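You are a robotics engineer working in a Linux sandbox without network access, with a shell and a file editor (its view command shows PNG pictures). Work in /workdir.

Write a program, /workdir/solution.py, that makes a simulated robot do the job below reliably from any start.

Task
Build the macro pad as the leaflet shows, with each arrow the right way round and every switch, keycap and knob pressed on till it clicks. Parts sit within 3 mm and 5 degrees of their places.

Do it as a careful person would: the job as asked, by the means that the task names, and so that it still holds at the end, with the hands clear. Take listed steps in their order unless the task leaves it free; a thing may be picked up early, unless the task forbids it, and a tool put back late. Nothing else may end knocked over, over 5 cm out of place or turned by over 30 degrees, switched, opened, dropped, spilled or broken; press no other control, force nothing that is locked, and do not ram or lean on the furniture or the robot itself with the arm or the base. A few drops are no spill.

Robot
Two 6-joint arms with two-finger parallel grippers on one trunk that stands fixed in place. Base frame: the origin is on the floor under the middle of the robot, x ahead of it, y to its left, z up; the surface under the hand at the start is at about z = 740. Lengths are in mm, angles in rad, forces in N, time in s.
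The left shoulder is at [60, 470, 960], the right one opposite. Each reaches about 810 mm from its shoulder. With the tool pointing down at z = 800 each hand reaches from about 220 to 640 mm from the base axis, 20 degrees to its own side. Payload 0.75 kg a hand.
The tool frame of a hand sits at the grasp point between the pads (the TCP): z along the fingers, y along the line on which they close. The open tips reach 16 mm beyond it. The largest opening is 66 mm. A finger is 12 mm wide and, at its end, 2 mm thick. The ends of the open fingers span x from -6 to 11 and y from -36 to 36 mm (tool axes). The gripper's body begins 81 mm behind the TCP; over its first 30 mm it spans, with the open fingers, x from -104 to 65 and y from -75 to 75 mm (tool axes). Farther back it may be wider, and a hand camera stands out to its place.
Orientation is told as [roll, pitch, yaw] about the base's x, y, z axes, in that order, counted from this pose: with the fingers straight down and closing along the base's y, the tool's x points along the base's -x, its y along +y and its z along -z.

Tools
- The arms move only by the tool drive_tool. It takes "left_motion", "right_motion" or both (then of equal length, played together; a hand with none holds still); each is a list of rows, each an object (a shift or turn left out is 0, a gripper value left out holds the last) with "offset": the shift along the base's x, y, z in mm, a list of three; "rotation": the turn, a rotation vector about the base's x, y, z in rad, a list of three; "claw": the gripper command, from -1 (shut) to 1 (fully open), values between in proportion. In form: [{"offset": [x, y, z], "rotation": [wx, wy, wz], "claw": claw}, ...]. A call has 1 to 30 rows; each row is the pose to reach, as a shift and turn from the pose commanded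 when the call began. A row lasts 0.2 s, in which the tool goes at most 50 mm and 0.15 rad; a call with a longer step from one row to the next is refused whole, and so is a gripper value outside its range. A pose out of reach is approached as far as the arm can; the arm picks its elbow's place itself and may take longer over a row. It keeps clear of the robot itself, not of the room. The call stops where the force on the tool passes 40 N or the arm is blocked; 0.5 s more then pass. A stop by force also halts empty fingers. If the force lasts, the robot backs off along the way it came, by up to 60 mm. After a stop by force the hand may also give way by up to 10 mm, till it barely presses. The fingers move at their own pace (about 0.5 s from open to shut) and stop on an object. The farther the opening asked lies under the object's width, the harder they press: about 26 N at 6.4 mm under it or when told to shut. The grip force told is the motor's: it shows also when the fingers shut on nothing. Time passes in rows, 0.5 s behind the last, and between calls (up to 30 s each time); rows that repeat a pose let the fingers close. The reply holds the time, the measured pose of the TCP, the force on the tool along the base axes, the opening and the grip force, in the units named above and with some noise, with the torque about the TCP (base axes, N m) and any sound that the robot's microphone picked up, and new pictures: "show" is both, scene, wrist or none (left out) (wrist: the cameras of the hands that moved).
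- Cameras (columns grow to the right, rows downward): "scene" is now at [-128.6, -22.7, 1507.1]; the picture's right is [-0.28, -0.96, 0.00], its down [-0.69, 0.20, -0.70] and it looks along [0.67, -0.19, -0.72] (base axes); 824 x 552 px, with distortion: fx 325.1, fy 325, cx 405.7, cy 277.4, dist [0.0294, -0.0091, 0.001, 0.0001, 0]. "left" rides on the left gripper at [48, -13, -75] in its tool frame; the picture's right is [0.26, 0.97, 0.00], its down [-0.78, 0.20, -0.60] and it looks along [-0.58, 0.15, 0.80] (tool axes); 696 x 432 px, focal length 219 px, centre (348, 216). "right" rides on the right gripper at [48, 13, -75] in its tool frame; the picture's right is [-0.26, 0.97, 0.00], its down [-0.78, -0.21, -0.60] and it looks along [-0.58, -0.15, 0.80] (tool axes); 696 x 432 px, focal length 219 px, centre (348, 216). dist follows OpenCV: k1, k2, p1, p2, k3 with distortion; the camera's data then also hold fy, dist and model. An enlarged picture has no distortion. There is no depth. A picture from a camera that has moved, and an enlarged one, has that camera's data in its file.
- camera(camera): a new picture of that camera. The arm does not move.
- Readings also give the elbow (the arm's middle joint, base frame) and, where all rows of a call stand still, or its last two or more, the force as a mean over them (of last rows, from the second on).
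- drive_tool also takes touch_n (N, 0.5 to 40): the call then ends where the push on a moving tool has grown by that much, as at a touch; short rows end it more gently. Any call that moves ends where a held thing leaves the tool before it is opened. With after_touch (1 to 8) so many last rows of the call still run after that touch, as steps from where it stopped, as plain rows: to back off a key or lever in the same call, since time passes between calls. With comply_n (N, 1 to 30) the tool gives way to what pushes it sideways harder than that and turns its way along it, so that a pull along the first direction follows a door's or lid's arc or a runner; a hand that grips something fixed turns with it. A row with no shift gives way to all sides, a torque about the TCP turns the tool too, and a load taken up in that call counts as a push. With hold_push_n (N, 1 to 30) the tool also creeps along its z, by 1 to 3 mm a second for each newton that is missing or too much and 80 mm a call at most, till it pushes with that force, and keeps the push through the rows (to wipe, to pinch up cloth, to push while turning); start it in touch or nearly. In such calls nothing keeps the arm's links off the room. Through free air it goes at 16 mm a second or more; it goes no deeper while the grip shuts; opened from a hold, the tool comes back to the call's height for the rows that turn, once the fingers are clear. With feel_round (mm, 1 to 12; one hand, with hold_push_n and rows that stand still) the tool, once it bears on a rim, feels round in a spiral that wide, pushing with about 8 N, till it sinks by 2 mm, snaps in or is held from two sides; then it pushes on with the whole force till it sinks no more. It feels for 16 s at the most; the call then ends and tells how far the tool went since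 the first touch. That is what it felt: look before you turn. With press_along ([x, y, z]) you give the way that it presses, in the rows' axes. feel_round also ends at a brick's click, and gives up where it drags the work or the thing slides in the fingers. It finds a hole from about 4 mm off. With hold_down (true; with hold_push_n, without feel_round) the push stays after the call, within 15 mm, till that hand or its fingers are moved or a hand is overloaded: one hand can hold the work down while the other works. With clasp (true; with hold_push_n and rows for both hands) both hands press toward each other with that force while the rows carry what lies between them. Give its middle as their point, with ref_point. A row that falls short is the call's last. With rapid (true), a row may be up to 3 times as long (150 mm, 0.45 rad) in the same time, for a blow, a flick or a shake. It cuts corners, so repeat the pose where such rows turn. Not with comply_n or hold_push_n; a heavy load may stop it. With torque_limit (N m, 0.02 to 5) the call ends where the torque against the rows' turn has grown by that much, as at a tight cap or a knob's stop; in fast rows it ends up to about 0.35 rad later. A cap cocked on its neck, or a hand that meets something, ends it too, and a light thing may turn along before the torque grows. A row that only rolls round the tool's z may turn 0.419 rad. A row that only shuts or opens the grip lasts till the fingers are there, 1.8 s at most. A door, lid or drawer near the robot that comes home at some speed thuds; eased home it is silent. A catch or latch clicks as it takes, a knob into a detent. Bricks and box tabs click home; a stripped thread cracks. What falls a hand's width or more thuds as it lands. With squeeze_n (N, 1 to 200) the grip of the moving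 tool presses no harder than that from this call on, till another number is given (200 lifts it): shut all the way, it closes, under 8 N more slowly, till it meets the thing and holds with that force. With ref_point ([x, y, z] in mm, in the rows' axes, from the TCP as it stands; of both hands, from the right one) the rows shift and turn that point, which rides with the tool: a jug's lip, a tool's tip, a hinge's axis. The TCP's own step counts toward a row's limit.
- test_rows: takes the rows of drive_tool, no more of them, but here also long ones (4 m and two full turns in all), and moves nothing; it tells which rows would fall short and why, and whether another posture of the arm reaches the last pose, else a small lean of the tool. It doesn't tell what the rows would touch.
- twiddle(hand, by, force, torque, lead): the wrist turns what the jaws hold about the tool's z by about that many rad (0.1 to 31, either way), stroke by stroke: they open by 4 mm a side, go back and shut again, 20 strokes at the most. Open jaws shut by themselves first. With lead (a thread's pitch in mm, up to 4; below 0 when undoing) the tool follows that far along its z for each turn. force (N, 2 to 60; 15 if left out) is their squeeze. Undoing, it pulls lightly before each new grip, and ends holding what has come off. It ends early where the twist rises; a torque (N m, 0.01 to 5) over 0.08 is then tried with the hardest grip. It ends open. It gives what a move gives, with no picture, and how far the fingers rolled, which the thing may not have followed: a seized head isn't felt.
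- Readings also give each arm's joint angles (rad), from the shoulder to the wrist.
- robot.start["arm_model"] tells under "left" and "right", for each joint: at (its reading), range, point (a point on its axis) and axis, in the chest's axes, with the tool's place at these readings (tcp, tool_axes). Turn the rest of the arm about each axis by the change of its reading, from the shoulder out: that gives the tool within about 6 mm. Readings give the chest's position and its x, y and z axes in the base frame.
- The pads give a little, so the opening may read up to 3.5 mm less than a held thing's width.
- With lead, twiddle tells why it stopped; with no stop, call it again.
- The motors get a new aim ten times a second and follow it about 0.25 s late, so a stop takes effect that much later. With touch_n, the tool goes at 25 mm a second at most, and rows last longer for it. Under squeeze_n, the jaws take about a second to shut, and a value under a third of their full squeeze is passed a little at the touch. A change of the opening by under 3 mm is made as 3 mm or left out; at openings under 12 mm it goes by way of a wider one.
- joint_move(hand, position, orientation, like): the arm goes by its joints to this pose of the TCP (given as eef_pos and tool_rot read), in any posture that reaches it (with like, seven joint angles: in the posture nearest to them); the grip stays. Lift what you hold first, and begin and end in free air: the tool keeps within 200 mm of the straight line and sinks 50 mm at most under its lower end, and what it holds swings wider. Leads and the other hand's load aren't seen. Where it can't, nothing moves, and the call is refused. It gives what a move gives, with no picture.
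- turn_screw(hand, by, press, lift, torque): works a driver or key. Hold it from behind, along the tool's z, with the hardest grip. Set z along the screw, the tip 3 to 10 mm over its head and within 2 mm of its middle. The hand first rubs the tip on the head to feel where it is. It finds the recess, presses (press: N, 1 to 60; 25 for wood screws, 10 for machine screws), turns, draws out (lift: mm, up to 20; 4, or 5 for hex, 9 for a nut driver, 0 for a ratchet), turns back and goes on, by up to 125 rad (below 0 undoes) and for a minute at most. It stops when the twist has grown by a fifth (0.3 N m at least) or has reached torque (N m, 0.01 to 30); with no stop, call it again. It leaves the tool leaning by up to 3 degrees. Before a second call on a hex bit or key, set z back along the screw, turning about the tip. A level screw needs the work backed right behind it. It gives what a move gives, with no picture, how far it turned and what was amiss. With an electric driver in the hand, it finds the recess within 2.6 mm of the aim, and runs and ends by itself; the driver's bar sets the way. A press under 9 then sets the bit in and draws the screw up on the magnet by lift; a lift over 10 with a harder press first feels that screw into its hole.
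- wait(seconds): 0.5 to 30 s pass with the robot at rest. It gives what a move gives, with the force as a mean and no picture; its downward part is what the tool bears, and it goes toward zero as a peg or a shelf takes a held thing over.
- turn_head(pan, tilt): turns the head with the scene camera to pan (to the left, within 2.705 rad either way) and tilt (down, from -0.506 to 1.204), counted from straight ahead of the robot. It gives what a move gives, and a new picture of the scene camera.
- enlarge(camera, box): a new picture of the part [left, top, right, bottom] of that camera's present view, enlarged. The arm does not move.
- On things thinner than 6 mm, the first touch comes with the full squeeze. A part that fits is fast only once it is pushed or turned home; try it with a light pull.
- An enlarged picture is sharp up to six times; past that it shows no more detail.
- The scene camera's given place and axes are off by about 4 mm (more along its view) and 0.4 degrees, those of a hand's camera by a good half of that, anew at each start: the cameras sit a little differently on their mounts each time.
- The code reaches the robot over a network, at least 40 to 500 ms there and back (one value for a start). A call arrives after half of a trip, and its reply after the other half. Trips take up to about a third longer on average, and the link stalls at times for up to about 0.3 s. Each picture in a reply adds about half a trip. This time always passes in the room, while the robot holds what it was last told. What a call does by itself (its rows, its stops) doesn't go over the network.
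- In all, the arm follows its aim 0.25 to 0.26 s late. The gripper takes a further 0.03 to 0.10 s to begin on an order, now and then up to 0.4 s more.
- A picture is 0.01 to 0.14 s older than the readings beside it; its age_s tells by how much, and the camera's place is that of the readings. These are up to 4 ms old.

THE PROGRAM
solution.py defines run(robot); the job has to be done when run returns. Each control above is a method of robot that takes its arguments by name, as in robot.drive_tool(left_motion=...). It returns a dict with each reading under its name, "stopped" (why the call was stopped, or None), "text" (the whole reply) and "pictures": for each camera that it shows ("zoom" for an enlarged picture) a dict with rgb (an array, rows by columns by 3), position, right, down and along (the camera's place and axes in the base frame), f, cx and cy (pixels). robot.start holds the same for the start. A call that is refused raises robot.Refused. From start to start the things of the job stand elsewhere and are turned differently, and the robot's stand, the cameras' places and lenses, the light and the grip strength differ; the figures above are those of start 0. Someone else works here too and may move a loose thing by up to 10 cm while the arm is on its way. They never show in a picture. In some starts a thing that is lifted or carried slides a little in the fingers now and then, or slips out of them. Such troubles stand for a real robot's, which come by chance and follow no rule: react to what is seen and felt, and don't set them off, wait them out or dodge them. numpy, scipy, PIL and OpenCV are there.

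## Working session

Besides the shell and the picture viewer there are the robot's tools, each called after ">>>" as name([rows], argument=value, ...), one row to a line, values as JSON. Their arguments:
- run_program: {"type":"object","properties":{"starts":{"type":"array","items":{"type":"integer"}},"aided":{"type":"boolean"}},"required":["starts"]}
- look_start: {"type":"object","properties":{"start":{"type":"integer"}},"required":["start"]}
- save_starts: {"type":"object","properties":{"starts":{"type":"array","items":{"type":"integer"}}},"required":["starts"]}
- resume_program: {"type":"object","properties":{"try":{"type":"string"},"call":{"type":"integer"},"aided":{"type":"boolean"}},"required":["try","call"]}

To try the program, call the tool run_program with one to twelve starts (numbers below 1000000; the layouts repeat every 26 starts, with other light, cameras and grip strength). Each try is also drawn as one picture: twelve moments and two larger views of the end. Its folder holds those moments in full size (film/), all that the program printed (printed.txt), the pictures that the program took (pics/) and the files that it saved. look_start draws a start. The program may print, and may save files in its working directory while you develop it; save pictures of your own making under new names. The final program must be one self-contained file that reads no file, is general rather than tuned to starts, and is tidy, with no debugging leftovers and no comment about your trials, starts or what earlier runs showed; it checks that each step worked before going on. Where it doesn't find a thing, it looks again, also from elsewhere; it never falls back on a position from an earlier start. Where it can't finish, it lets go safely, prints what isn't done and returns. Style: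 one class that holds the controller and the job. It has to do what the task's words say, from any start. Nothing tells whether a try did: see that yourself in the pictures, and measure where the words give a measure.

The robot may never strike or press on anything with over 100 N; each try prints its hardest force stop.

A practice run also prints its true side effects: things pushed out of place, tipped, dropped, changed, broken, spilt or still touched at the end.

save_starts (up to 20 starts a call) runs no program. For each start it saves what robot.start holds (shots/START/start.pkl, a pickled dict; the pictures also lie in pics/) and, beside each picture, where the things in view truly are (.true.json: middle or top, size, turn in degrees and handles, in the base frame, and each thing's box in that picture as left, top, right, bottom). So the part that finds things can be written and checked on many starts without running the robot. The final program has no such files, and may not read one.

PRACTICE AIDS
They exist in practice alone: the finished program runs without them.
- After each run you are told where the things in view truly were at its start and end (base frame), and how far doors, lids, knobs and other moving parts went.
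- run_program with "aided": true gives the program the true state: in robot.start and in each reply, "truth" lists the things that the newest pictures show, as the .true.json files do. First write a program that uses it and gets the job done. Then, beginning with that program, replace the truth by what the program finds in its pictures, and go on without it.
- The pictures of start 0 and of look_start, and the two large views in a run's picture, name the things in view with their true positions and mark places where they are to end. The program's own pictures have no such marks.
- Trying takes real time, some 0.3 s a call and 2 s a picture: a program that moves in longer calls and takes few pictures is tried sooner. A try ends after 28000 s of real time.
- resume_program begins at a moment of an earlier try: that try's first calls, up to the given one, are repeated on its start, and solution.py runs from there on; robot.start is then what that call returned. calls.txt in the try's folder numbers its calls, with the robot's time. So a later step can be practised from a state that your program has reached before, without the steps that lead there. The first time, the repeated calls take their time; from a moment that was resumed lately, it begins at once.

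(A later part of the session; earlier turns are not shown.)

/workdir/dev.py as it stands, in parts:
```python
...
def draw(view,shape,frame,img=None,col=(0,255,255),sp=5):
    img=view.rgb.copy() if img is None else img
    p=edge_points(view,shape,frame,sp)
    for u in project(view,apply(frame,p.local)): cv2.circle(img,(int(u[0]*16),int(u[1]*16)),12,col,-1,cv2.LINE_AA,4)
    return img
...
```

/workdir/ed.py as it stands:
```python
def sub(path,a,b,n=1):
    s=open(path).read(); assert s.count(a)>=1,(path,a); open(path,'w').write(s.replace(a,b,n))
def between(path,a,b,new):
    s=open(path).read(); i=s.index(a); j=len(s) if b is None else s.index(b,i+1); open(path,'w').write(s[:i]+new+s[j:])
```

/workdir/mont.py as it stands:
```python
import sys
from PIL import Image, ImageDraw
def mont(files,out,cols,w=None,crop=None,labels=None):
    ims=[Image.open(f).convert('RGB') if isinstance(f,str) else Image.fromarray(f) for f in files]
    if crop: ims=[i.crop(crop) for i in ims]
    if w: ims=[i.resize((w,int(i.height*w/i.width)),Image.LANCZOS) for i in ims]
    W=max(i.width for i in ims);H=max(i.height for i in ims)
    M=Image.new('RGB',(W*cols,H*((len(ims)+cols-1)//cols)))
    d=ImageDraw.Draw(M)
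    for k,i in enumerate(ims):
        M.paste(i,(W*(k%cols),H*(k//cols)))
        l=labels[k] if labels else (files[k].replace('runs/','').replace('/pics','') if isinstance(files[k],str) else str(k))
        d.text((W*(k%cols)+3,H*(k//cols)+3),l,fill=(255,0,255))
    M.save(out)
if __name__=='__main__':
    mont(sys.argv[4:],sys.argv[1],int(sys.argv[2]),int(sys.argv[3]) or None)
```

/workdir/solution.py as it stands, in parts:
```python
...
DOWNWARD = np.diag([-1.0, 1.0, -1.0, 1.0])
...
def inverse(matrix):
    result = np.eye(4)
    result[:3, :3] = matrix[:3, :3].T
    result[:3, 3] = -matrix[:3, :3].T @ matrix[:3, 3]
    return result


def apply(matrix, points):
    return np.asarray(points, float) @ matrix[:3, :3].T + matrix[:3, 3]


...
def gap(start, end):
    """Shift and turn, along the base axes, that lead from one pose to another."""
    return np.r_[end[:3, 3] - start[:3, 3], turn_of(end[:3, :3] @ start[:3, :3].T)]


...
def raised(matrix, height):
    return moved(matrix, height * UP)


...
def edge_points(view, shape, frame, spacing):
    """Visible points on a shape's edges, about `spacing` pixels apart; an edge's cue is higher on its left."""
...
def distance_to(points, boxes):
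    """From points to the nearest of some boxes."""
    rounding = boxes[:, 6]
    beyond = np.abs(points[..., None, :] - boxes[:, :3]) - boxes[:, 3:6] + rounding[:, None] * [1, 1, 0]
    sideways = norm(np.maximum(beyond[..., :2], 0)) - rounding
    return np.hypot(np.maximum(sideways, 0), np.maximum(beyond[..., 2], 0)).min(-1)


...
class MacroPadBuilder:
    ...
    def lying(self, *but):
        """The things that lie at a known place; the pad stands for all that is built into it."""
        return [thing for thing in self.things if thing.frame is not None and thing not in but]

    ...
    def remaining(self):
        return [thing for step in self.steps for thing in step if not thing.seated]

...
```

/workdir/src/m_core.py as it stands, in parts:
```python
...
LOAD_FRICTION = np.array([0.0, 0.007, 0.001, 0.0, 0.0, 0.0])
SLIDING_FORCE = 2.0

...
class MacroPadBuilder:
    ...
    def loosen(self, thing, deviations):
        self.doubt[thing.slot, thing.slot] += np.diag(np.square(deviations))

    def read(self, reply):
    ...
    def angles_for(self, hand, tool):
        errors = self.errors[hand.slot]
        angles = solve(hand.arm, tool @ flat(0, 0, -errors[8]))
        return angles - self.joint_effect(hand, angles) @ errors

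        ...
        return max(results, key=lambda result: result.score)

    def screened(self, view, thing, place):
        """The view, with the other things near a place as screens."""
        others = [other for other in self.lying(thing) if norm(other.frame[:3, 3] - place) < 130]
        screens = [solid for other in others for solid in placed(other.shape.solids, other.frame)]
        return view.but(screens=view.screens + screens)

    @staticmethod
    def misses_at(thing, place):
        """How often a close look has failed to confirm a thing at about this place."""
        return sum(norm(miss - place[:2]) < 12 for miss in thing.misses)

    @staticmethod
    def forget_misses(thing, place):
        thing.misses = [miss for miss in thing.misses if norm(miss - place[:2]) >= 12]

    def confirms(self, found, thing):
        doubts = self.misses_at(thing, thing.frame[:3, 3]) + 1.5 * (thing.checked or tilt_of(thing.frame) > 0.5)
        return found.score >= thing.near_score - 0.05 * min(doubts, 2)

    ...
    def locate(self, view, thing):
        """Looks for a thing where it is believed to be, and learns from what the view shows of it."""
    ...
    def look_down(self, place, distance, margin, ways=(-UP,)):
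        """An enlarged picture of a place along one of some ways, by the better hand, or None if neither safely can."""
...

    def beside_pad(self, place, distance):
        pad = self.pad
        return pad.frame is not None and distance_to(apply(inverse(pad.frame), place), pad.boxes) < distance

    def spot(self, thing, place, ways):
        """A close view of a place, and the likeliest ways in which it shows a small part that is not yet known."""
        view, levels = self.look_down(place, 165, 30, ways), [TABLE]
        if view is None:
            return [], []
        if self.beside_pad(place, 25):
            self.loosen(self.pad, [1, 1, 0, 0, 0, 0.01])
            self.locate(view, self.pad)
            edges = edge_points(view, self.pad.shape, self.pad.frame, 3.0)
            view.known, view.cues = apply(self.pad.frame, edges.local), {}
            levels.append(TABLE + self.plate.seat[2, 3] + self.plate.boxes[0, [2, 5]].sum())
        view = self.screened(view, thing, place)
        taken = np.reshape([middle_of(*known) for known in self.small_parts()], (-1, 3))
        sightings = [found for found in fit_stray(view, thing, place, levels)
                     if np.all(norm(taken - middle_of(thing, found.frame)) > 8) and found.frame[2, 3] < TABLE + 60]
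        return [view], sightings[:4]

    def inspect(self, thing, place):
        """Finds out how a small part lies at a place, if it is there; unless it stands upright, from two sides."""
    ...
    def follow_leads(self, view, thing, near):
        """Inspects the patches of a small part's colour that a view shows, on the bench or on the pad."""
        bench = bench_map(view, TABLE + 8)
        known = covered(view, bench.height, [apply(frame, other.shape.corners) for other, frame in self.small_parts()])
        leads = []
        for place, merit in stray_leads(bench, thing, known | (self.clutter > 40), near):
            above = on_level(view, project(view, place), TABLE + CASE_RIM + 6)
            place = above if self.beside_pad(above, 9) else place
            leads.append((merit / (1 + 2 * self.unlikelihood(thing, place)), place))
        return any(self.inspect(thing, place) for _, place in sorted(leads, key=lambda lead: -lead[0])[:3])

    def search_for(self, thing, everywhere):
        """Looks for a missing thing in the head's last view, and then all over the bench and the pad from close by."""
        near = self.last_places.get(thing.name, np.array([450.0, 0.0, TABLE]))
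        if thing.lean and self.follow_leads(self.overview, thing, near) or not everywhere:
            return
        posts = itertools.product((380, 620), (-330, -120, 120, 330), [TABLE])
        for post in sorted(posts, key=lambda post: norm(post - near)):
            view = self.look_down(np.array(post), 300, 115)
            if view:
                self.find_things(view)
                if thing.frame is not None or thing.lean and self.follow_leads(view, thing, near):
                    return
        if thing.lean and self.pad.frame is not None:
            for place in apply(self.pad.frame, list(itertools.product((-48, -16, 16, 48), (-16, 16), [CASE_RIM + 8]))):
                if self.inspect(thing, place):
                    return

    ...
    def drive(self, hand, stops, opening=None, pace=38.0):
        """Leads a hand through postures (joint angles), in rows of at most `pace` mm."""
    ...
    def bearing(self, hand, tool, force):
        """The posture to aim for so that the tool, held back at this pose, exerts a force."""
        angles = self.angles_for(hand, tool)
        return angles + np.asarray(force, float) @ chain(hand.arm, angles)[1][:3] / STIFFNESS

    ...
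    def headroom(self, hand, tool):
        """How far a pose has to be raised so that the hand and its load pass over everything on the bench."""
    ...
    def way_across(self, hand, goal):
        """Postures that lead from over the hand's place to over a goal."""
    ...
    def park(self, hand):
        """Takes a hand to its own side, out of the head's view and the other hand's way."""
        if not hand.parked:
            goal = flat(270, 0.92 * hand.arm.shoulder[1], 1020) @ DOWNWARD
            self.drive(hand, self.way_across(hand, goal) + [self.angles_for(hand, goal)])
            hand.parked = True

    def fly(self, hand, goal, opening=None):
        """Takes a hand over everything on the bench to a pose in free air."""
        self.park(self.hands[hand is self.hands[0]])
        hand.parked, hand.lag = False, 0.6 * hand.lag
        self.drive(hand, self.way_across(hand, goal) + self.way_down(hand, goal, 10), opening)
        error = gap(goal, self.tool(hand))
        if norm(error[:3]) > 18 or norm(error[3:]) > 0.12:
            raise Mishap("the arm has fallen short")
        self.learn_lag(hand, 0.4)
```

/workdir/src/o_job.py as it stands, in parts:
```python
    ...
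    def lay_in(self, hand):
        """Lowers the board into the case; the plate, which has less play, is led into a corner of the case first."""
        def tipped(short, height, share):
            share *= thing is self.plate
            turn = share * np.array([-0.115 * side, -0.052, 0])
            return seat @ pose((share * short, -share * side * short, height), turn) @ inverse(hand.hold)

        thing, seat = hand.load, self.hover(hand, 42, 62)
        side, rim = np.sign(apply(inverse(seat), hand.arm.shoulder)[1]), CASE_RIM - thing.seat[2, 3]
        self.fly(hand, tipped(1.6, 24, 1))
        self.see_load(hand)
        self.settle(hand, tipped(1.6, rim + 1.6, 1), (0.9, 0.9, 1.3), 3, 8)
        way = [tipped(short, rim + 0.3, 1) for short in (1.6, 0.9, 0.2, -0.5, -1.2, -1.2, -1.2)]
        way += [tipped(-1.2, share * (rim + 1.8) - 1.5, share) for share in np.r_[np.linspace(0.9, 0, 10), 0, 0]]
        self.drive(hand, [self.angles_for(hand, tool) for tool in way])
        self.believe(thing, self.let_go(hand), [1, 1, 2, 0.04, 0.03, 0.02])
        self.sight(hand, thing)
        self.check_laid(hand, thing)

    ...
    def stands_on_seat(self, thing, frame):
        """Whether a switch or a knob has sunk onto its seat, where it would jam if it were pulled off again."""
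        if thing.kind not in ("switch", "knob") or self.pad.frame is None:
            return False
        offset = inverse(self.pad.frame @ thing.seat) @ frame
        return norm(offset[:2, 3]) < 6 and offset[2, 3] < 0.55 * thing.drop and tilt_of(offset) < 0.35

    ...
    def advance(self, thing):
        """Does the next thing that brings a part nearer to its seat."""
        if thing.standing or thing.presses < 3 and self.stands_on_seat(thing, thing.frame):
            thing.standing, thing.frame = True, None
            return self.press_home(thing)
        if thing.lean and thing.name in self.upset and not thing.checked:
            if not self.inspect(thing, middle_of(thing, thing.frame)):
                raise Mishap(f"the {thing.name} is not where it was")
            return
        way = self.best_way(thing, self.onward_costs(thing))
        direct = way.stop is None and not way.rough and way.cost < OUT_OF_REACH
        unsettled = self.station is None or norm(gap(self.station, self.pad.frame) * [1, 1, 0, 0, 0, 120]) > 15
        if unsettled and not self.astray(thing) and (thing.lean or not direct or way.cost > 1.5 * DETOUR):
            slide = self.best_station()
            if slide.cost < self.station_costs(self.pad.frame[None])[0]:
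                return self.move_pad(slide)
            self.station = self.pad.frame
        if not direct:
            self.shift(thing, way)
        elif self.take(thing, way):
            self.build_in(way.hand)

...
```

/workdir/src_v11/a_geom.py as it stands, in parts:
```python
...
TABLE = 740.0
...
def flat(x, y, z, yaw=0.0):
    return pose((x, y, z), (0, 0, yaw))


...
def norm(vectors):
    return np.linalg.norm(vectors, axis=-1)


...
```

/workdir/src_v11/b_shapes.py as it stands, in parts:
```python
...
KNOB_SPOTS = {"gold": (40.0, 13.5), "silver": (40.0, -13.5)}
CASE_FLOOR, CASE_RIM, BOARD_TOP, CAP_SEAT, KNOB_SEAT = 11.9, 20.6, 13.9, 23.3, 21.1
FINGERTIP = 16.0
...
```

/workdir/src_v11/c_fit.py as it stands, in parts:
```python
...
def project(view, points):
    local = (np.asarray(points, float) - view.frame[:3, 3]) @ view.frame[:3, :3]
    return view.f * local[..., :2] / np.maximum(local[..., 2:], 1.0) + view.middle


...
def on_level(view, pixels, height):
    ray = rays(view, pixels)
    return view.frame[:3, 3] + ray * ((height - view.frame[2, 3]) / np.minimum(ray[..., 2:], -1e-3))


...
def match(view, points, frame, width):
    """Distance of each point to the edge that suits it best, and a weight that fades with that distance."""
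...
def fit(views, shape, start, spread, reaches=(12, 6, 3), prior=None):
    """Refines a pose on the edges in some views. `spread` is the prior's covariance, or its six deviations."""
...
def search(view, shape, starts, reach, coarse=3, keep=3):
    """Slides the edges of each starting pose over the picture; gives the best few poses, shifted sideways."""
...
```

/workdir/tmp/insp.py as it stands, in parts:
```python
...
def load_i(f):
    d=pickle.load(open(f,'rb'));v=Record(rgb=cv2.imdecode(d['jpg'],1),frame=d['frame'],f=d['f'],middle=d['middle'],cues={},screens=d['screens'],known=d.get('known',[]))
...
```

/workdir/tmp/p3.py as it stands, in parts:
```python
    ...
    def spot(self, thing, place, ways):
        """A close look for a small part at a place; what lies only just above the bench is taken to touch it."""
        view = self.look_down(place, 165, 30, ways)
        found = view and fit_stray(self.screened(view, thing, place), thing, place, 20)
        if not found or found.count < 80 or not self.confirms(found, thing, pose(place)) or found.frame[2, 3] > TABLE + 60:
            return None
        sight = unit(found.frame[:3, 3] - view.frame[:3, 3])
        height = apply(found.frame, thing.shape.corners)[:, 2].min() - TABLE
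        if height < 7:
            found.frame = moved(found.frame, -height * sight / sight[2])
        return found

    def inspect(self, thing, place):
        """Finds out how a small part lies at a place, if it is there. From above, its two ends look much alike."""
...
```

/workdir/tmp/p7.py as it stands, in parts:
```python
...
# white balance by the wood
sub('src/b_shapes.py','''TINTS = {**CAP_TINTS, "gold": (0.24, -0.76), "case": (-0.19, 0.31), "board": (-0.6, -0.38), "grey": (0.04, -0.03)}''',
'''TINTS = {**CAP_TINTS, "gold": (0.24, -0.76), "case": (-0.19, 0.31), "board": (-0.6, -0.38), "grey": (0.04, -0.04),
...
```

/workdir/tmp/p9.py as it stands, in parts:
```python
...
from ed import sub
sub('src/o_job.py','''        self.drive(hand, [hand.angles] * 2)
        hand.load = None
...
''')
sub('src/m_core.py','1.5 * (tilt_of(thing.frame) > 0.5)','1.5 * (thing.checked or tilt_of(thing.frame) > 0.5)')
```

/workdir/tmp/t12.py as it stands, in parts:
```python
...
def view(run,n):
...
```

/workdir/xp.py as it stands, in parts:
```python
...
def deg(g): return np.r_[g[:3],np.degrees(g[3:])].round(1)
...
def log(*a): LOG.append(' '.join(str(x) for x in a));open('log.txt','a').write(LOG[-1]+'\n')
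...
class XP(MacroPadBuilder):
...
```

```bash
cd /workdir && cat > tmp/t13.py <<'E'
import glob,re,sys,numpy as np
num=lambda s:np.array([float(x) for x in s.split()])
n={'plate':0,'board':0}
for f in sorted(sum((glob.glob(f'runs/{r}_start*/log.txt') for r in sys.argv[1:]),[])):
    L=open(f).read().split('\n'); rel=[];hand=None;yaw=None
    for l in L:
        m=re.search(r'take (\w+) (\w+) ',l)
        if m: rel=[];hand=m[2]
        if 'MISHAP' in l: rel=[]
        m=re.match(r'\s+rel \d+ \[(.*?)\] F \[(.*?)\]',l)
        if m: rel.append((num(m[1]),num(m[2])))
        m=re.search(r'laid (\w+) \[(.*?)\] (\w+)',l)
        if m and len(rel)>3:
            n[m[1]]+=1
            if m[3]=='False':
                pre=rel[-3][0]; side=-np.sign(pre[3])
                print(f[5:-8],m[1],hand,'side',side,'pre',pre[:3],'end',rel[-2][0][:3],'F',rel[-2][1],'laid',num(m[2])[:5])
            rel=[]
print(n)
E
python3 tmp/t13.py 039 040 041 042 045 046 | cut -c1-190
for s in 226 231; do grep -B5 "sits badly" runs/046_start$s/log.txt | grep -E "fit|load" | cut -c1-100; done
grep -B9 -m1 "passed its limit" runs/046_start224/log.txt | cut -c1-170; grep -B4 "fallen short" runs/046_start224/log.txt | cut -c1-170
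```

```text
039_start55 board left side -1.0 pre [ 0.1 -0.4 10.7] end [ 3.  -3.1  8. ] F [-4.   4.2  7. ] laid [ 8.1 -5.6  7.7  0.5 -0.1]
039_start77 board left side -0.0 pre [ 0.4 -0.1 10.5] end [3.  1.3 5.8] F [-4.3  3.4  5.1] laid [ 4.4 -0.5  3.  -0.2 -3.6]
040_start81 plate right side -1.0 pre [1.7 2.2 7.9] end [1.3 0.5 3.5] F [-6.6 -7.6  7.4] laid [ 1.8  0.2  3.3 -0.5 -2.9]
040_start87 plate right side -1.0 pre [1.  1.2 6.9] end [ 1.7 -0.3  2.9] F [-4.  -6.9  6.2] laid [ 4.8  0.5  3.5  0.2 -2.8]
041_start107 plate right side -1.0 pre [1.4 2.  7.9] end [-0.5  0.2  2.4] F [-5.7 -6.1  5.3] laid [ 3.   0.5  3.2  0.2 -2.9]
041_start109 board left side -0.0 pre [0.5 0.2 9.6] end [ 0.7  1.5 -0.3] F [-1.2  0.4  3.7] laid [ 0.3 -0.  -1.7  0.8  1.5]
041_start109 board left side -1.0 pre [-0.4  0.8  9.9] end [ 1.1  1.5 -1. ] F [-0.7  0.4  2.7] laid [ 0.5 -0.2 -1.5  0.5  1. ]
042_start140 board left side 1.0 pre [ 1.3 -1.  10.2] end [ 3.4 -1.5  6.5] F [-3.5  4.   6.5] laid [ 3.4  0.2  6.8  0.7 -2.5]
042_start154 plate left side 1.0 pre [ 2.  -1.7  7.8] end [0.5 0.1 1.4] F [-4.1  6.4  5. ] laid [ 2.2 -0.2  2.9 -0.1 -3.1]
045_start1040 plate right side 1.0 pre [ 2.1 -1.1  6.4] end [-1.7 -3.8  6. ] F [-4.  -3.3  6.1] laid [-0.2 -4.2  5.5 -1.8  0.1]
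045_start1048 board left side 1.0 pre [-0.6 -1.  10. ] end [ 1.1 -2.3  7.6] F [-7.4  8.5 10.8] laid [ 2.7 -2.6  6.7  1.2  0.6]
046_start221 board right side -0.0 pre [ 0.5  0.2 10.2] end [-1.  -1.2  1.7] F [-2.6 -1.8  4.9] laid [-0.4  3.2  4.2  9.9  0.3]
046_start225 plate left side -1.0 pre [0.9 2.1 9.4] end [-1.9  1.7  4.8] F [ 1.7 -0.5  4.7] laid [-4.3  0.9  5.6  0.4  1.2]
046_start225 plate left side -1.0 pre [1.9 1.5 6.9] end [-0.6  2.1  4.1] F [-6.4  2.6 15.9] laid [-0.4  3.8  5.9  1.4  0.2]
046_start225 plate left side -1.0 pre [1.5 1.5 7.4] end [-0.5  1.8  3.8] F [-7.4  2.8 13.9] laid [-0.5  4.1  6.   1.7  0.2]
046_start225 plate left side -1.0 pre [0.7 1.5 9.3] end [-0.8  2.4  4. ] F [-6.1  1.9 15.4] laid [-0.4  4.4  5.9  1.7  0.1]
{'plate': 57, 'board': 53}
     fit 620 192 0.15 277 [-1.9  0.2 -0.6  0.3 -1.2 -0. ] sd [1.  0.4 0.6 0.9 1.7 0.9]
     fit 620 192 0.22 212 [-8.3 -2.3  4.4  0.5  0.2  0.5] sd [ 3.5  0.9  3.   3.4 11.4  5.3]
    load [ 1.8 -0.4  0.8  0.2  1.1  0.1]  BAD
     fit 636 192 0.12 264 [-2.4  1.1 -0.6  0.  -0.2 -0.1] sd [1.  0.4 0.6 0.9 1.7 0.9]
     fit 636 192 0.23 217 [-8.  -0.8  1.7 -1.5  0.7  2.1] sd [ 3.5  0.9  3.   3.5 11.4  5.3]
    load [ 1.8 -0.4  0.8  0.2  1.1  0.1]  BAD
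     fit 469 192 0.18 193 [-0.3  3.4  1.8  1.5 -0.2 -0.1] sd [0.4 1.  0.6 1.7 0.9 0.9]
     fit 469 192 0.19 299 [ 2.8 -9.   0.9 -3.7 -2.8  3.8] sd [ 0.8  3.6  3.  11.5  3.2  5.3]
    load [-0.5  0.1 -0.1  0.7 -0.4 -0.3]  BAD
     fit 483 192 0.22 196 [ 0.2  2.4  1.5 -0.8 -0.   0. ] sd [0.4 1.  0.6 1.7 0.9 0.9]
     fit 483 192 0.14 220 [ -0.5   1.8 -10.4  -5.9   0.2   0.3] sd [ 0.8  3.6  3.  11.5  3.2  5.3]
    load [-0.5  0.1 -0.1  0.7 -0.4 -0.3]  BAD
     fit 306 120 0.33 177 [-0.6  0.   0.1  0.   0.9  0.1] sd [1.5 1.5 1.5 1.7 1.7 1.7]
     fit 306 120 0.55 223 [ 6.5 -0.8  3.8  2.6  6.  -1.4] sd [3.1 3.2 3.1 5.7 5.7 5.7]
     fit 306 120 0.31 207 [-1.6  0.3 -3.4 -0.4 -0.4  0.1] sd [0.8 0.7 1.1 1.3 1.2 0.7]
[306 671s] inspect switch [378. 140. 748.] True ([388.0, 141.0, 757.0], 159) true ([390.0, 138.0, 748.0], 0, -95.0)
[306 671s] take switch left ROUGH tool tilt 0.62 lean -0.12 cost 32.0 at [386. 140. 762.] 20 tilt 159 stop None
      drv 307 [-0.1  0.7  0.   0.2  0.2  0. ] F [-2.9  2.4  0.9] o 34.6
     fit 308 120 0.4 304 [ 3.3  0.3 -1.3  0.4  0.7  1.8] sd [2.3 2.3 1.1 1.3 1.2 3.5]
      drv 309 [-0.4 -0.3 -1.3 -0.   0.1  0.1] F [-2.8  1.   1.5] o 34.6
      drv 310 [-1.1 -0.3 -1.  -0.1  0.1 -0.1] F [-2.6  2.3  1.5] o 34.6
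   !! 311 stopped in row 1 (left hand): the force on the tool passed its limit at 40 N (the readings are from after the stop); the commanded pose is now the measured one 
```

```bash
cd /workdir && python3 mont.py tmp/m.png 4 400 runs/046_start226/fit_0620_0.jpg runs/046_start226/fit_0636_0.jpg runs/046_start231/fit_0469_0.jpg runs/046_start231/fit_0483_0.jpg runs/046_start224/fit_0306_0.jpg runs/046_start224/fit_0306_1.jpg runs/046_start224/fit_0308_0.jpg $(ls runs/046_start231/fit_04[56]*_0.jpg | tail -2 | head -1); grep -E "^\[|!!" runs/046_start231/log.txt | sed -n '/take silver/,$p' | grep -v -E "survey|RECOV" | cut -c1-130 | head -14;  grep -E "^\[|!!" runs/046_start224/log.txt | sed -n '/left the tool/,$p' | grep -v -E "RECOV" | cut -c1-130 | head -9
```

```text
[448 936s] take silver right  tool tilt 0.45 lean 0.0 cost 5.6 at [ 578. -119.  740.] 0 tilt 0 stop None
[457 952s] feel silver span 564 q [ 0.89  0.99  0.95  0.38  0.88 -0.85] tilt 0.45 ()
[465 970s] pressed silver False
[469 975s] MISHAP the silver sits badly in the fingers
[483 993s] MISHAP the silver sits badly in the fingers
[494 1002s] free spot [ 388. -144.  740.] tilt 1
[505 1030s] inspect silver [ 389. -143.  748.] True ([407.0, -145.0, 748.0], 1) true None
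[505 1030s] take silver right  tool tilt 0.29 lean 0.01 cost 5.6 at [ 407. -145.  740.] 102 tilt 1 stop None
[513 1046s] feel silver span 574 q [ 1.01  1.02  0.86 -0.1   0.95  0.31] tilt 0.31 ()
   !! 521 None heard: snap
[521 1065s] pressed silver True
[524 1068s] take gold left  tool tilt 0.6 lean -0.0 cost 7.9 at [635. 109. 740.] 0 tilt 0 stop None
[538 1105s] feel gold span 505 q [ 1.15  0.84  1.36 -0.74  1.07 -1.27] tilt 0.62 ()
   !! 544 None heard: snap
   !! 416 stopped in row 4 (left hand): the held thing left the tool; the commanded pose is now the measured one stopped in row 4 
[416 924s] MISHAP stopped in row 4 (left hand): the held thing left the tool; the commanded pose is now the measured one
[426 931s] survey missing ['switch', 'switch']
[431 950s] inspect switch [488. 182. 748.] True ([491.0, 185.0, 748.0], 103) true ([490.0, 183.0, 747.0], 102, 115.0)
[439 958s] survey missing ['switch', 'switch']
[444 976s] inspect switch [488. 182. 748.] True ([490.0, 185.0, 748.0], 102) true ([490.0, 183.0, 747.0], 102, 115.0)
[444 976s] take switch left ROUGH tool tilt 0.3 lean 0.0 cost 29.1 at [493. 180. 749.] 115 tilt 102 stop None
[451 996s] free spot [441. 207. 744.] tilt 33
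[460 1018s] inspect switch [446. 208. 746.] True ([445.0, 208.0, 746.0], 0) true ([444.0, 205.0, 748.0], 0, -167.0)
```

View /workdir/tmp/m.png

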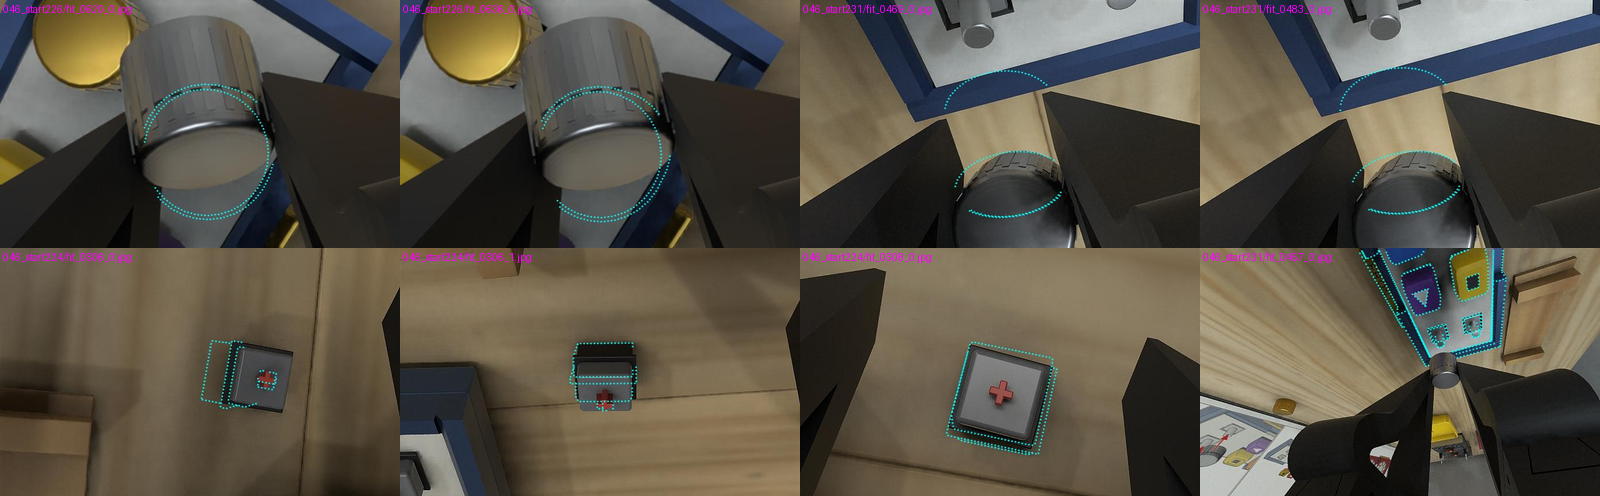

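```bash
cd /workdir; grep -E "spot 30[3-6]" runs/046_start224/log.txt | cut -c1-220; grep -E "spot (41[6-9]|43[5-7]|44[45])" runs/046_start225/log.txt | cut -c1-220; ls runs/046_start224/insp_030* runs/046_start225/insp_04[1-4]*; cat tmp/insp.py | cut -c1-200 | head -30
```

```text
     spot 304 switch [378. 140. 748.] [(0.46, 173, 65, '', [385.0, 140.0, 751.0]), (0.22, 179, 90, '', [393.0, 133.0, 752.0])]
     spot 306 switch [385. 140. 751.] [(0.49, 212, 154, '', [383.0, 141.0, 753.0]), (0.43, 213, 128, '', [384.0, 140.0, 752.0]), (0.39, 210, 114, '', [385.0, 140.0, 752.0])]
     spot 417 switch [587. 318. 746.] [(0.38, 122, 80, 'R', [584.0, 322.0, 748.0]), (0.26, 131, 93, '', [594.0, 318.0, 746.0])]
     spot 419 switch [584. 322. 748.] [(0.41, 211, 132, '', [585.0, 322.0, 752.0]), (0.4, 207, 158, '', [586.0, 322.0, 750.0]), (0.42, 160, 47, '', [584.0, 322.0, 751.0])]
     spot 435 switch [572. 308. 748.] [(0.51, 219, 157, '', [585.0, 316.0, 755.0]), (0.32, 125, 80, 'R', [584.0, 322.0, 748.0])]
     spot 437 switch [585. 316. 755.] [(0.36, 210, 160, '', [580.0, 317.0, 752.0]), (0.36, 206, 161, '', [580.0, 317.0, 752.0]), (0.31, 210, 125, '', [581.0, 318.0, 752.0])]
     spot 445 switch [586. 313. 746.] [(0.73, 245, 1, 'R', [587.0, 317.0, 746.0]), (0.62, 214, 178, '', [587.0, 317.0, 746.0]), (0.58, 214, 163, '', [586.0, 317.0, 747.0])]
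runs/046_start224/insp_0300.pkl
runs/046_start224/insp_0304.pkl
runs/046_start224/insp_0306.pkl
runs/046_start225/insp_0417.pkl
runs/046_start225/insp_0419.pkl
runs/046_start225/insp_0433.pkl
runs/046_start225/insp_0435.pkl
runs/046_start225/insp_0437.pkl
runs/046_start225/insp_0440.pkl
runs/046_start225/insp_0442.pkl
runs/046_start225/insp_0445.pkl
import sys,time;sys.path.insert(0,'/workdir/tmp')
from det2 import *
S=builder()
def load_i(f):
    d=pickle.load(open(f,'rb'));v=Record(rgb=cv2.imdecode(d['jpg'],1),frame=d['frame'],f=d['f'],middle=d['middle'],cues={},screens=d['screens'],known=d.get('known',[]))
    return v,next(t for t in S.things if t.name==d['name']),d
def show(files,out='tmp/m.png',cols=6,w=250):
    ims=[]
    for f in files:
        v,t,d=load_i(f);r=fit_stray(v,t,d['place'],[TABLE,TABLE+18.9][:1+bool(len(v.known))])[0]
        c=np.array(d['true'][0]) if d['true'] and norm(np.array(d['true'][0])-d['place'])<35 else d['place']
        img=draw(v,t.shape,r.frame,sp=7) if r.score else v.rgb.copy()
        u=project(v,c).astype(int);h=int(19*v.f/norm(c-v.frame[:3,3]));img=np.pad(img,((300,300),(300,300),(0,0)))[u[1]+300-h:u[1]+300+h,u[0]+300-h:u[0]+300+h]
        img=cv2.resize(img,(w,w));cv2.putText(img,f"{f.split('start')[1].replace('/insp_0',':')[:-4]} {r.score:.2f} n{getattr(r,'count',0)} t{np.degrees(tilt_of(r.frame)) if r.score else -1:.0f}/{d['t
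    while len(ims)%cols: ims.append(ims[0]*0)
    Image.fromarray(np.concatenate([np.concatenate(ims[i:i+cols],1) for i in range(0,len(ims),cols)])).save(out)
if __name__=='__main__':
    fs=[f for f in sorted(glob.glob(f'runs/{sys.argv[1]}_start*/insp_*.pkl')) if (lambda d:d['kind']==sys.argv[2] and d['true'] and norm(np.array(d['true'][0])-d['place'])<35)(pickle.load(open(f,'rb')
    print(len(fs));t0=time.time();show(fs[:24]);print(time.time()-t0)
```

```bash
cd /workdir && cat > tmp/t14.py <<'E'
import sys;sys.path.insert(0,'/workdir/tmp')
from insp import *
ims=[]
for f in ['runs/046_start224/insp_0304.pkl','runs/046_start224/insp_0306.pkl','runs/046_start225/insp_0417.pkl','runs/046_start225/insp_0435.pkl']:
    v,t,d=load_i(f);place=d['place'];reach=20*v.f/norm(place-v.frame[:3,3])
    print(f,d['true'],'known',len(v.known),'screens',len(v.screens),'cam',v.frame[:3,3].round())
    best=None
    for dz in (-6,-3,0,3,6):
        out=[]
        for h in np.arange(12)*np.pi/24:
            for s in search(v,t.shape,[flat(*place[:2],TABLE+dz,h)],reach,3,1):
                s[:3,3]=on_level(v,project(v,s[:3,3]),TABLE+dz)
                r=fit([v],t.shape,s,[4,4,.4,.02,.02,.2],(10,6,3));out.append(round(r.score,2))
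                if best is None or r.score>best.score: best=r
        print(dz,out)
    print(best.frame[:3,3].round(1));ims.append(draw(v,t.shape,best.frame,sp=7))
mont(ims,'tmp/m.png',4,400,labels=list('abcd'))
E
python3 tmp/t14.py 2>&1 | cut -c1-170
```

```text
runs/046_start224/insp_0304.pkl ([390.0, 138.0, 748.0], 0, -95.0) known 0 screens 43 cam [352. 148. 908.]
-6 [0.64, 0.6, 0.13, 0.13, 0.11, 0.11, 0.13, 0.13, 0.14, 0.27, 0.63, 0.63]
-3 [0.71, 0.68, 0.2, 0.13, 0.13, 0.15, 0.12, 0.12, 0.13, 0.2, 0.7, 0.71]
0 [0.69, 0.27, 0.15, 0.14, 0.15, 0.14, 0.16, 0.14, 0.17, 0.23, 0.7, 0.72]
3 [0.64, 0.33, 0.22, 0.15, 0.16, 0.14, 0.16, 0.16, 0.17, 0.27, 0.64, 0.64]
6 [0.4, 0.41, 0.21, 0.15, 0.14, 0.15, 0.16, 0.14, 0.14, 0.23, 0.41, 0.42]
[391.  139.5 740. ]
runs/046_start224/insp_0306.pkl ([390.0, 138.0, 748.0], 0, -95.0) known 0 screens 43 cam [270. 159. 868.]
-6 [0.71, 0.32, 0.17, 0.17, 0.16, 0.15, 0.14, 0.15, 0.21, 0.26, 0.73, 0.74]
-3 [0.74, 0.74, 0.21, 0.2, 0.17, 0.17, 0.16, 0.16, 0.2, 0.25, 0.75, 0.75]
0 [0.74, 0.74, 0.22, 0.18, 0.18, 0.18, 0.16, 0.19, 0.22, 0.31, 0.75, 0.75]
3 [0.6, 0.61, 0.31, 0.19, 0.19, 0.16, 0.16, 0.19, 0.23, 0.39, 0.6, 0.6]
6 [0.46, 0.46, 0.31, 0.19, 0.16, 0.17, 0.15, 0.19, 0.24, 0.35, 0.4, 0.46]
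[394.8 138.6 737. ]
runs/046_start225/insp_0417.pkl ([583.0, 313.0, 748.0], 0, -67.0) known 0 screens 10 cam [566. 336. 909.]
-6 [0.19, 0.28, 0.71, 0.71, 0.71, 0.3, 0.25, 0.16, 0.17, 0.05, 0.17, 0.18]
-3 [0.15, 0.39, 0.69, 0.69, 0.69, 0.23, 0.23, 0.18, 0.14, 0.13, 0.12, 0.12]
0 [0.2, 0.39, 0.74, 0.74, 0.74, 0.62, 0.21, 0.18, 0.15, 0.15, 0.17, 0.15]
3 [0.2, 0.56, 0.69, 0.69, 0.69, 0.69, 0.24, 0.16, 0.15, 0.14, 0.14, 0.14]
6 [0.21, 0.39, 0.48, 0.49, 0.43, 0.42, 0.2, 0.16, 0.14, 0.12, 0.16, 0.15]
[586.8 316.2 740. ]
runs/046_start225/insp_0435.pkl ([583.0, 313.0, 748.0], 0, -67.0) known 0 screens 10 cam [548. 324. 909.]
-6 [0.16, 0.2, 0.57, 0.57, 0.57, 0.2, 0.18, 0.16, 0.14, 0.12, 0.11, 0.14]
-3 [0.17, 0.23, 0.56, 0.57, 0.37, 0.2, 0.19, 0.15, 0.16, 0.11, 0.14, 0.13]
0 [0.15, 0.19, 0.62, 0.62, 0.62, 0.2, 0.16, 0.14, 0.11, 0.1, 0.13, 0.13]
3 [0.16, 0.2, 0.39, 0.49, 0.55, 0.21, 0.17, 0.15, 0.12, 0.14, 0.12, 0.15]
6 [0.16, 0.21, 0.46, 0.46, 0.46, 0.23, 0.17, 0.15, 0.14, 0.12, 0.13, 0.15]
[587.  315.8 740. ]
```

View /workdir/tmp/m.png

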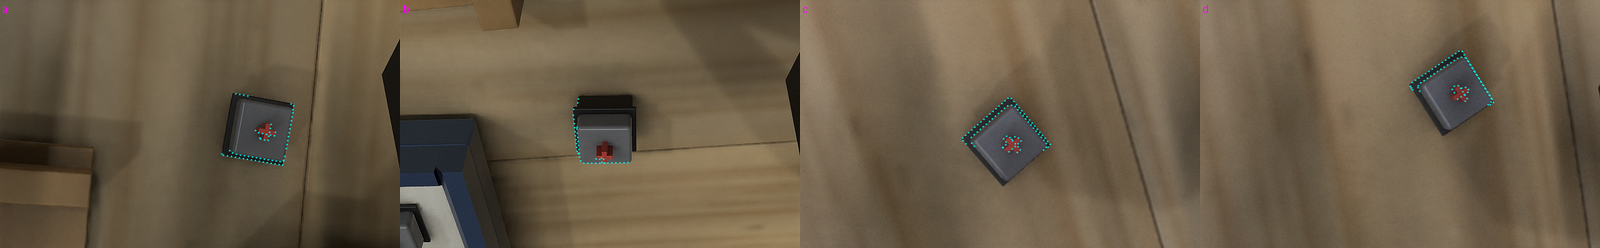

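```bash
cd /workdir && cp -r src src_v12 && cat > tmp/p11.py <<'E'
import sys; sys.path.insert(0,'/workdir')
from ed import sub,between
C,J='src/m_core.py','src/o_job.py'
between(C,'''        view, levels = self.look_down(place, 165, 30, ways), [TABLE]''','''        view = self.screened(view, thing, place)
        taken''','''        view = self.look_down(place, 165, 30, ways)
        if view is None:
            return [], []
        neighbours = [other for other in self.lying(thing) if self.beside(other, place, 25)]
        for other in neighbours:
            self.loosen(other, [1, 1, 0, 0, 0, 0.01])
            self.locate(view, other)
        view.cues, view.known = {}, [point for other in neighbours for point in
                                     apply(other.frame, edge_points(view, other.shape, other.frame, 3.0).local)]
        levels = [TABLE, TABLE + PLATE_TOP] if self.pad in neighbours else [TABLE]
''')
between(C,'''    def beside_pad(self''','''    def spot(self''','''    @staticmethod
    def beside(thing, place, distance):
        return thing.frame is not None and distance_to(apply(inverse(thing.frame), place), thing.boxes) < distance

''')
sub(C,'self.beside_pad(above, 9)','self.beside(self.pad, above, 9)')
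sub(C,'found.frame)) > 8) and found','found.frame)) > 10) and found')
sub('src/b_shapes.py','CASE_FLOOR, CASE_RIM, BOARD_TOP, CAP_SEAT, KNOB_SEAT = 11.9, 20.6, 13.9, 23.3, 21.1','CASE_FLOOR, CASE_RIM, BOARD_TOP, PLATE_TOP, CAP_SEAT, KNOB_SEAT = 11.9, 20.6, 13.9, 18.9, 23.3, 21.1')
sub(C,'''        """Looks for a missing thing in the head's last view, and then all over the bench and the pad from close by."""
        near = self.last_places.get(thing.name, np.array([450.0, 0.0, TABLE]))
''','''        """Looks for a missing thing where it fell on the pad, in the head's last view, and then all over the bench
        and the pad from close by."""
        near = self.last_places.get(thing.name, np.array([450.0, 0.0, TABLE]))
        below = np.r_[near[:2], TABLE + CASE_RIM + 6]
        if thing.lean and self.fallen and self.beside(self.pad, below, 9) and self.inspect(thing, below):
            return
''')
between(C,'''        """Takes a hand to its own side''','''    def fly(''','''        """Takes a hand to its own side, out of the head's view and the other hand's way; with a load, it stays low
        over the bench."""
        if not hand.parked:
            goal = flat(270, 0.92 * hand.arm.shoulder[1], 1020) @ DOWNWARD
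            if hand.load is not None:
                goal = flat(440, 0.9 * hand.arm.shoulder[1], TABLE) @ DOWNWARD
                goal = raised(goal, self.headroom(hand, goal))
            self.drive(hand, self.way_across(hand, goal) + [self.angles_for(hand, goal)])
            hand.parked = hand.load is None

''')
sub(J,'''        if thing.standing or thing.presses < 3''','''        for twin in self.remaining():
            if twin.name == thing.name and not thing.standing and self.stands_on_seat(twin, thing.frame):
                thing.seat, twin.seat = twin.seat, thing.seat
        if thing.standing or thing.presses < 3''')
sub(J,'''        self.drive(hand, [self.angles_for(hand, tool) for tool in way])
''','''        push = CORNER_FORCE * (thing is self.plate) * seat[:3, :2] @ (-1, side)
        self.drive(hand, [self.bearing(hand, tool, min(step / 5, 1) * push) for step, tool in enumerate(way)])
''')
sub(C,'SLIDING_FORCE = 2.0','SLIDING_FORCE, CORNER_FORCE = 2.0, 0.5')
E
python3 tmp/p11.py && grep -n "beside_pad" src/*.py xp.py; awk 'length>120' src/*.py
cat > e22.py <<'E'
class XQ(XP):
    "lays the plate in again and again"
    N=9;k0=0
    def lay_in(s,h):
        if h.load is s.plate:
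            s.k0+=1;f=(0.0,0.5,1.0)[s.k0%3];globals()['CORNER_FORCE']=f;s.pending=f
        super().lay_in(h)
    def count_in(s,t):
        if t is not s.plate: super().count_in(t)
    def check_laid(s,h,t):
        r=super().check_laid(h,t)
        if t is s.plate and getattr(s,'pending',None) is not None:
            g=deg(gap(np.eye(4),inverse(s.pad.frame@t.seat)@t.frame));log('TRIAL',s.pending,g);s.pending=None
            if s.k0>=s.N: s.tries=[];raise StopIteration
        return r
    def survey(s,*a):
        if s.k0==0 or s.pad.frame is None or s.plate.frame is None: return super().survey(*a)
        s.station=s.pad.frame
    def finish(s): pass
E
./mk.sh; cat e22.py >> solution.py; python3 -m py_compile solution.py
```

```text
(no output)
```

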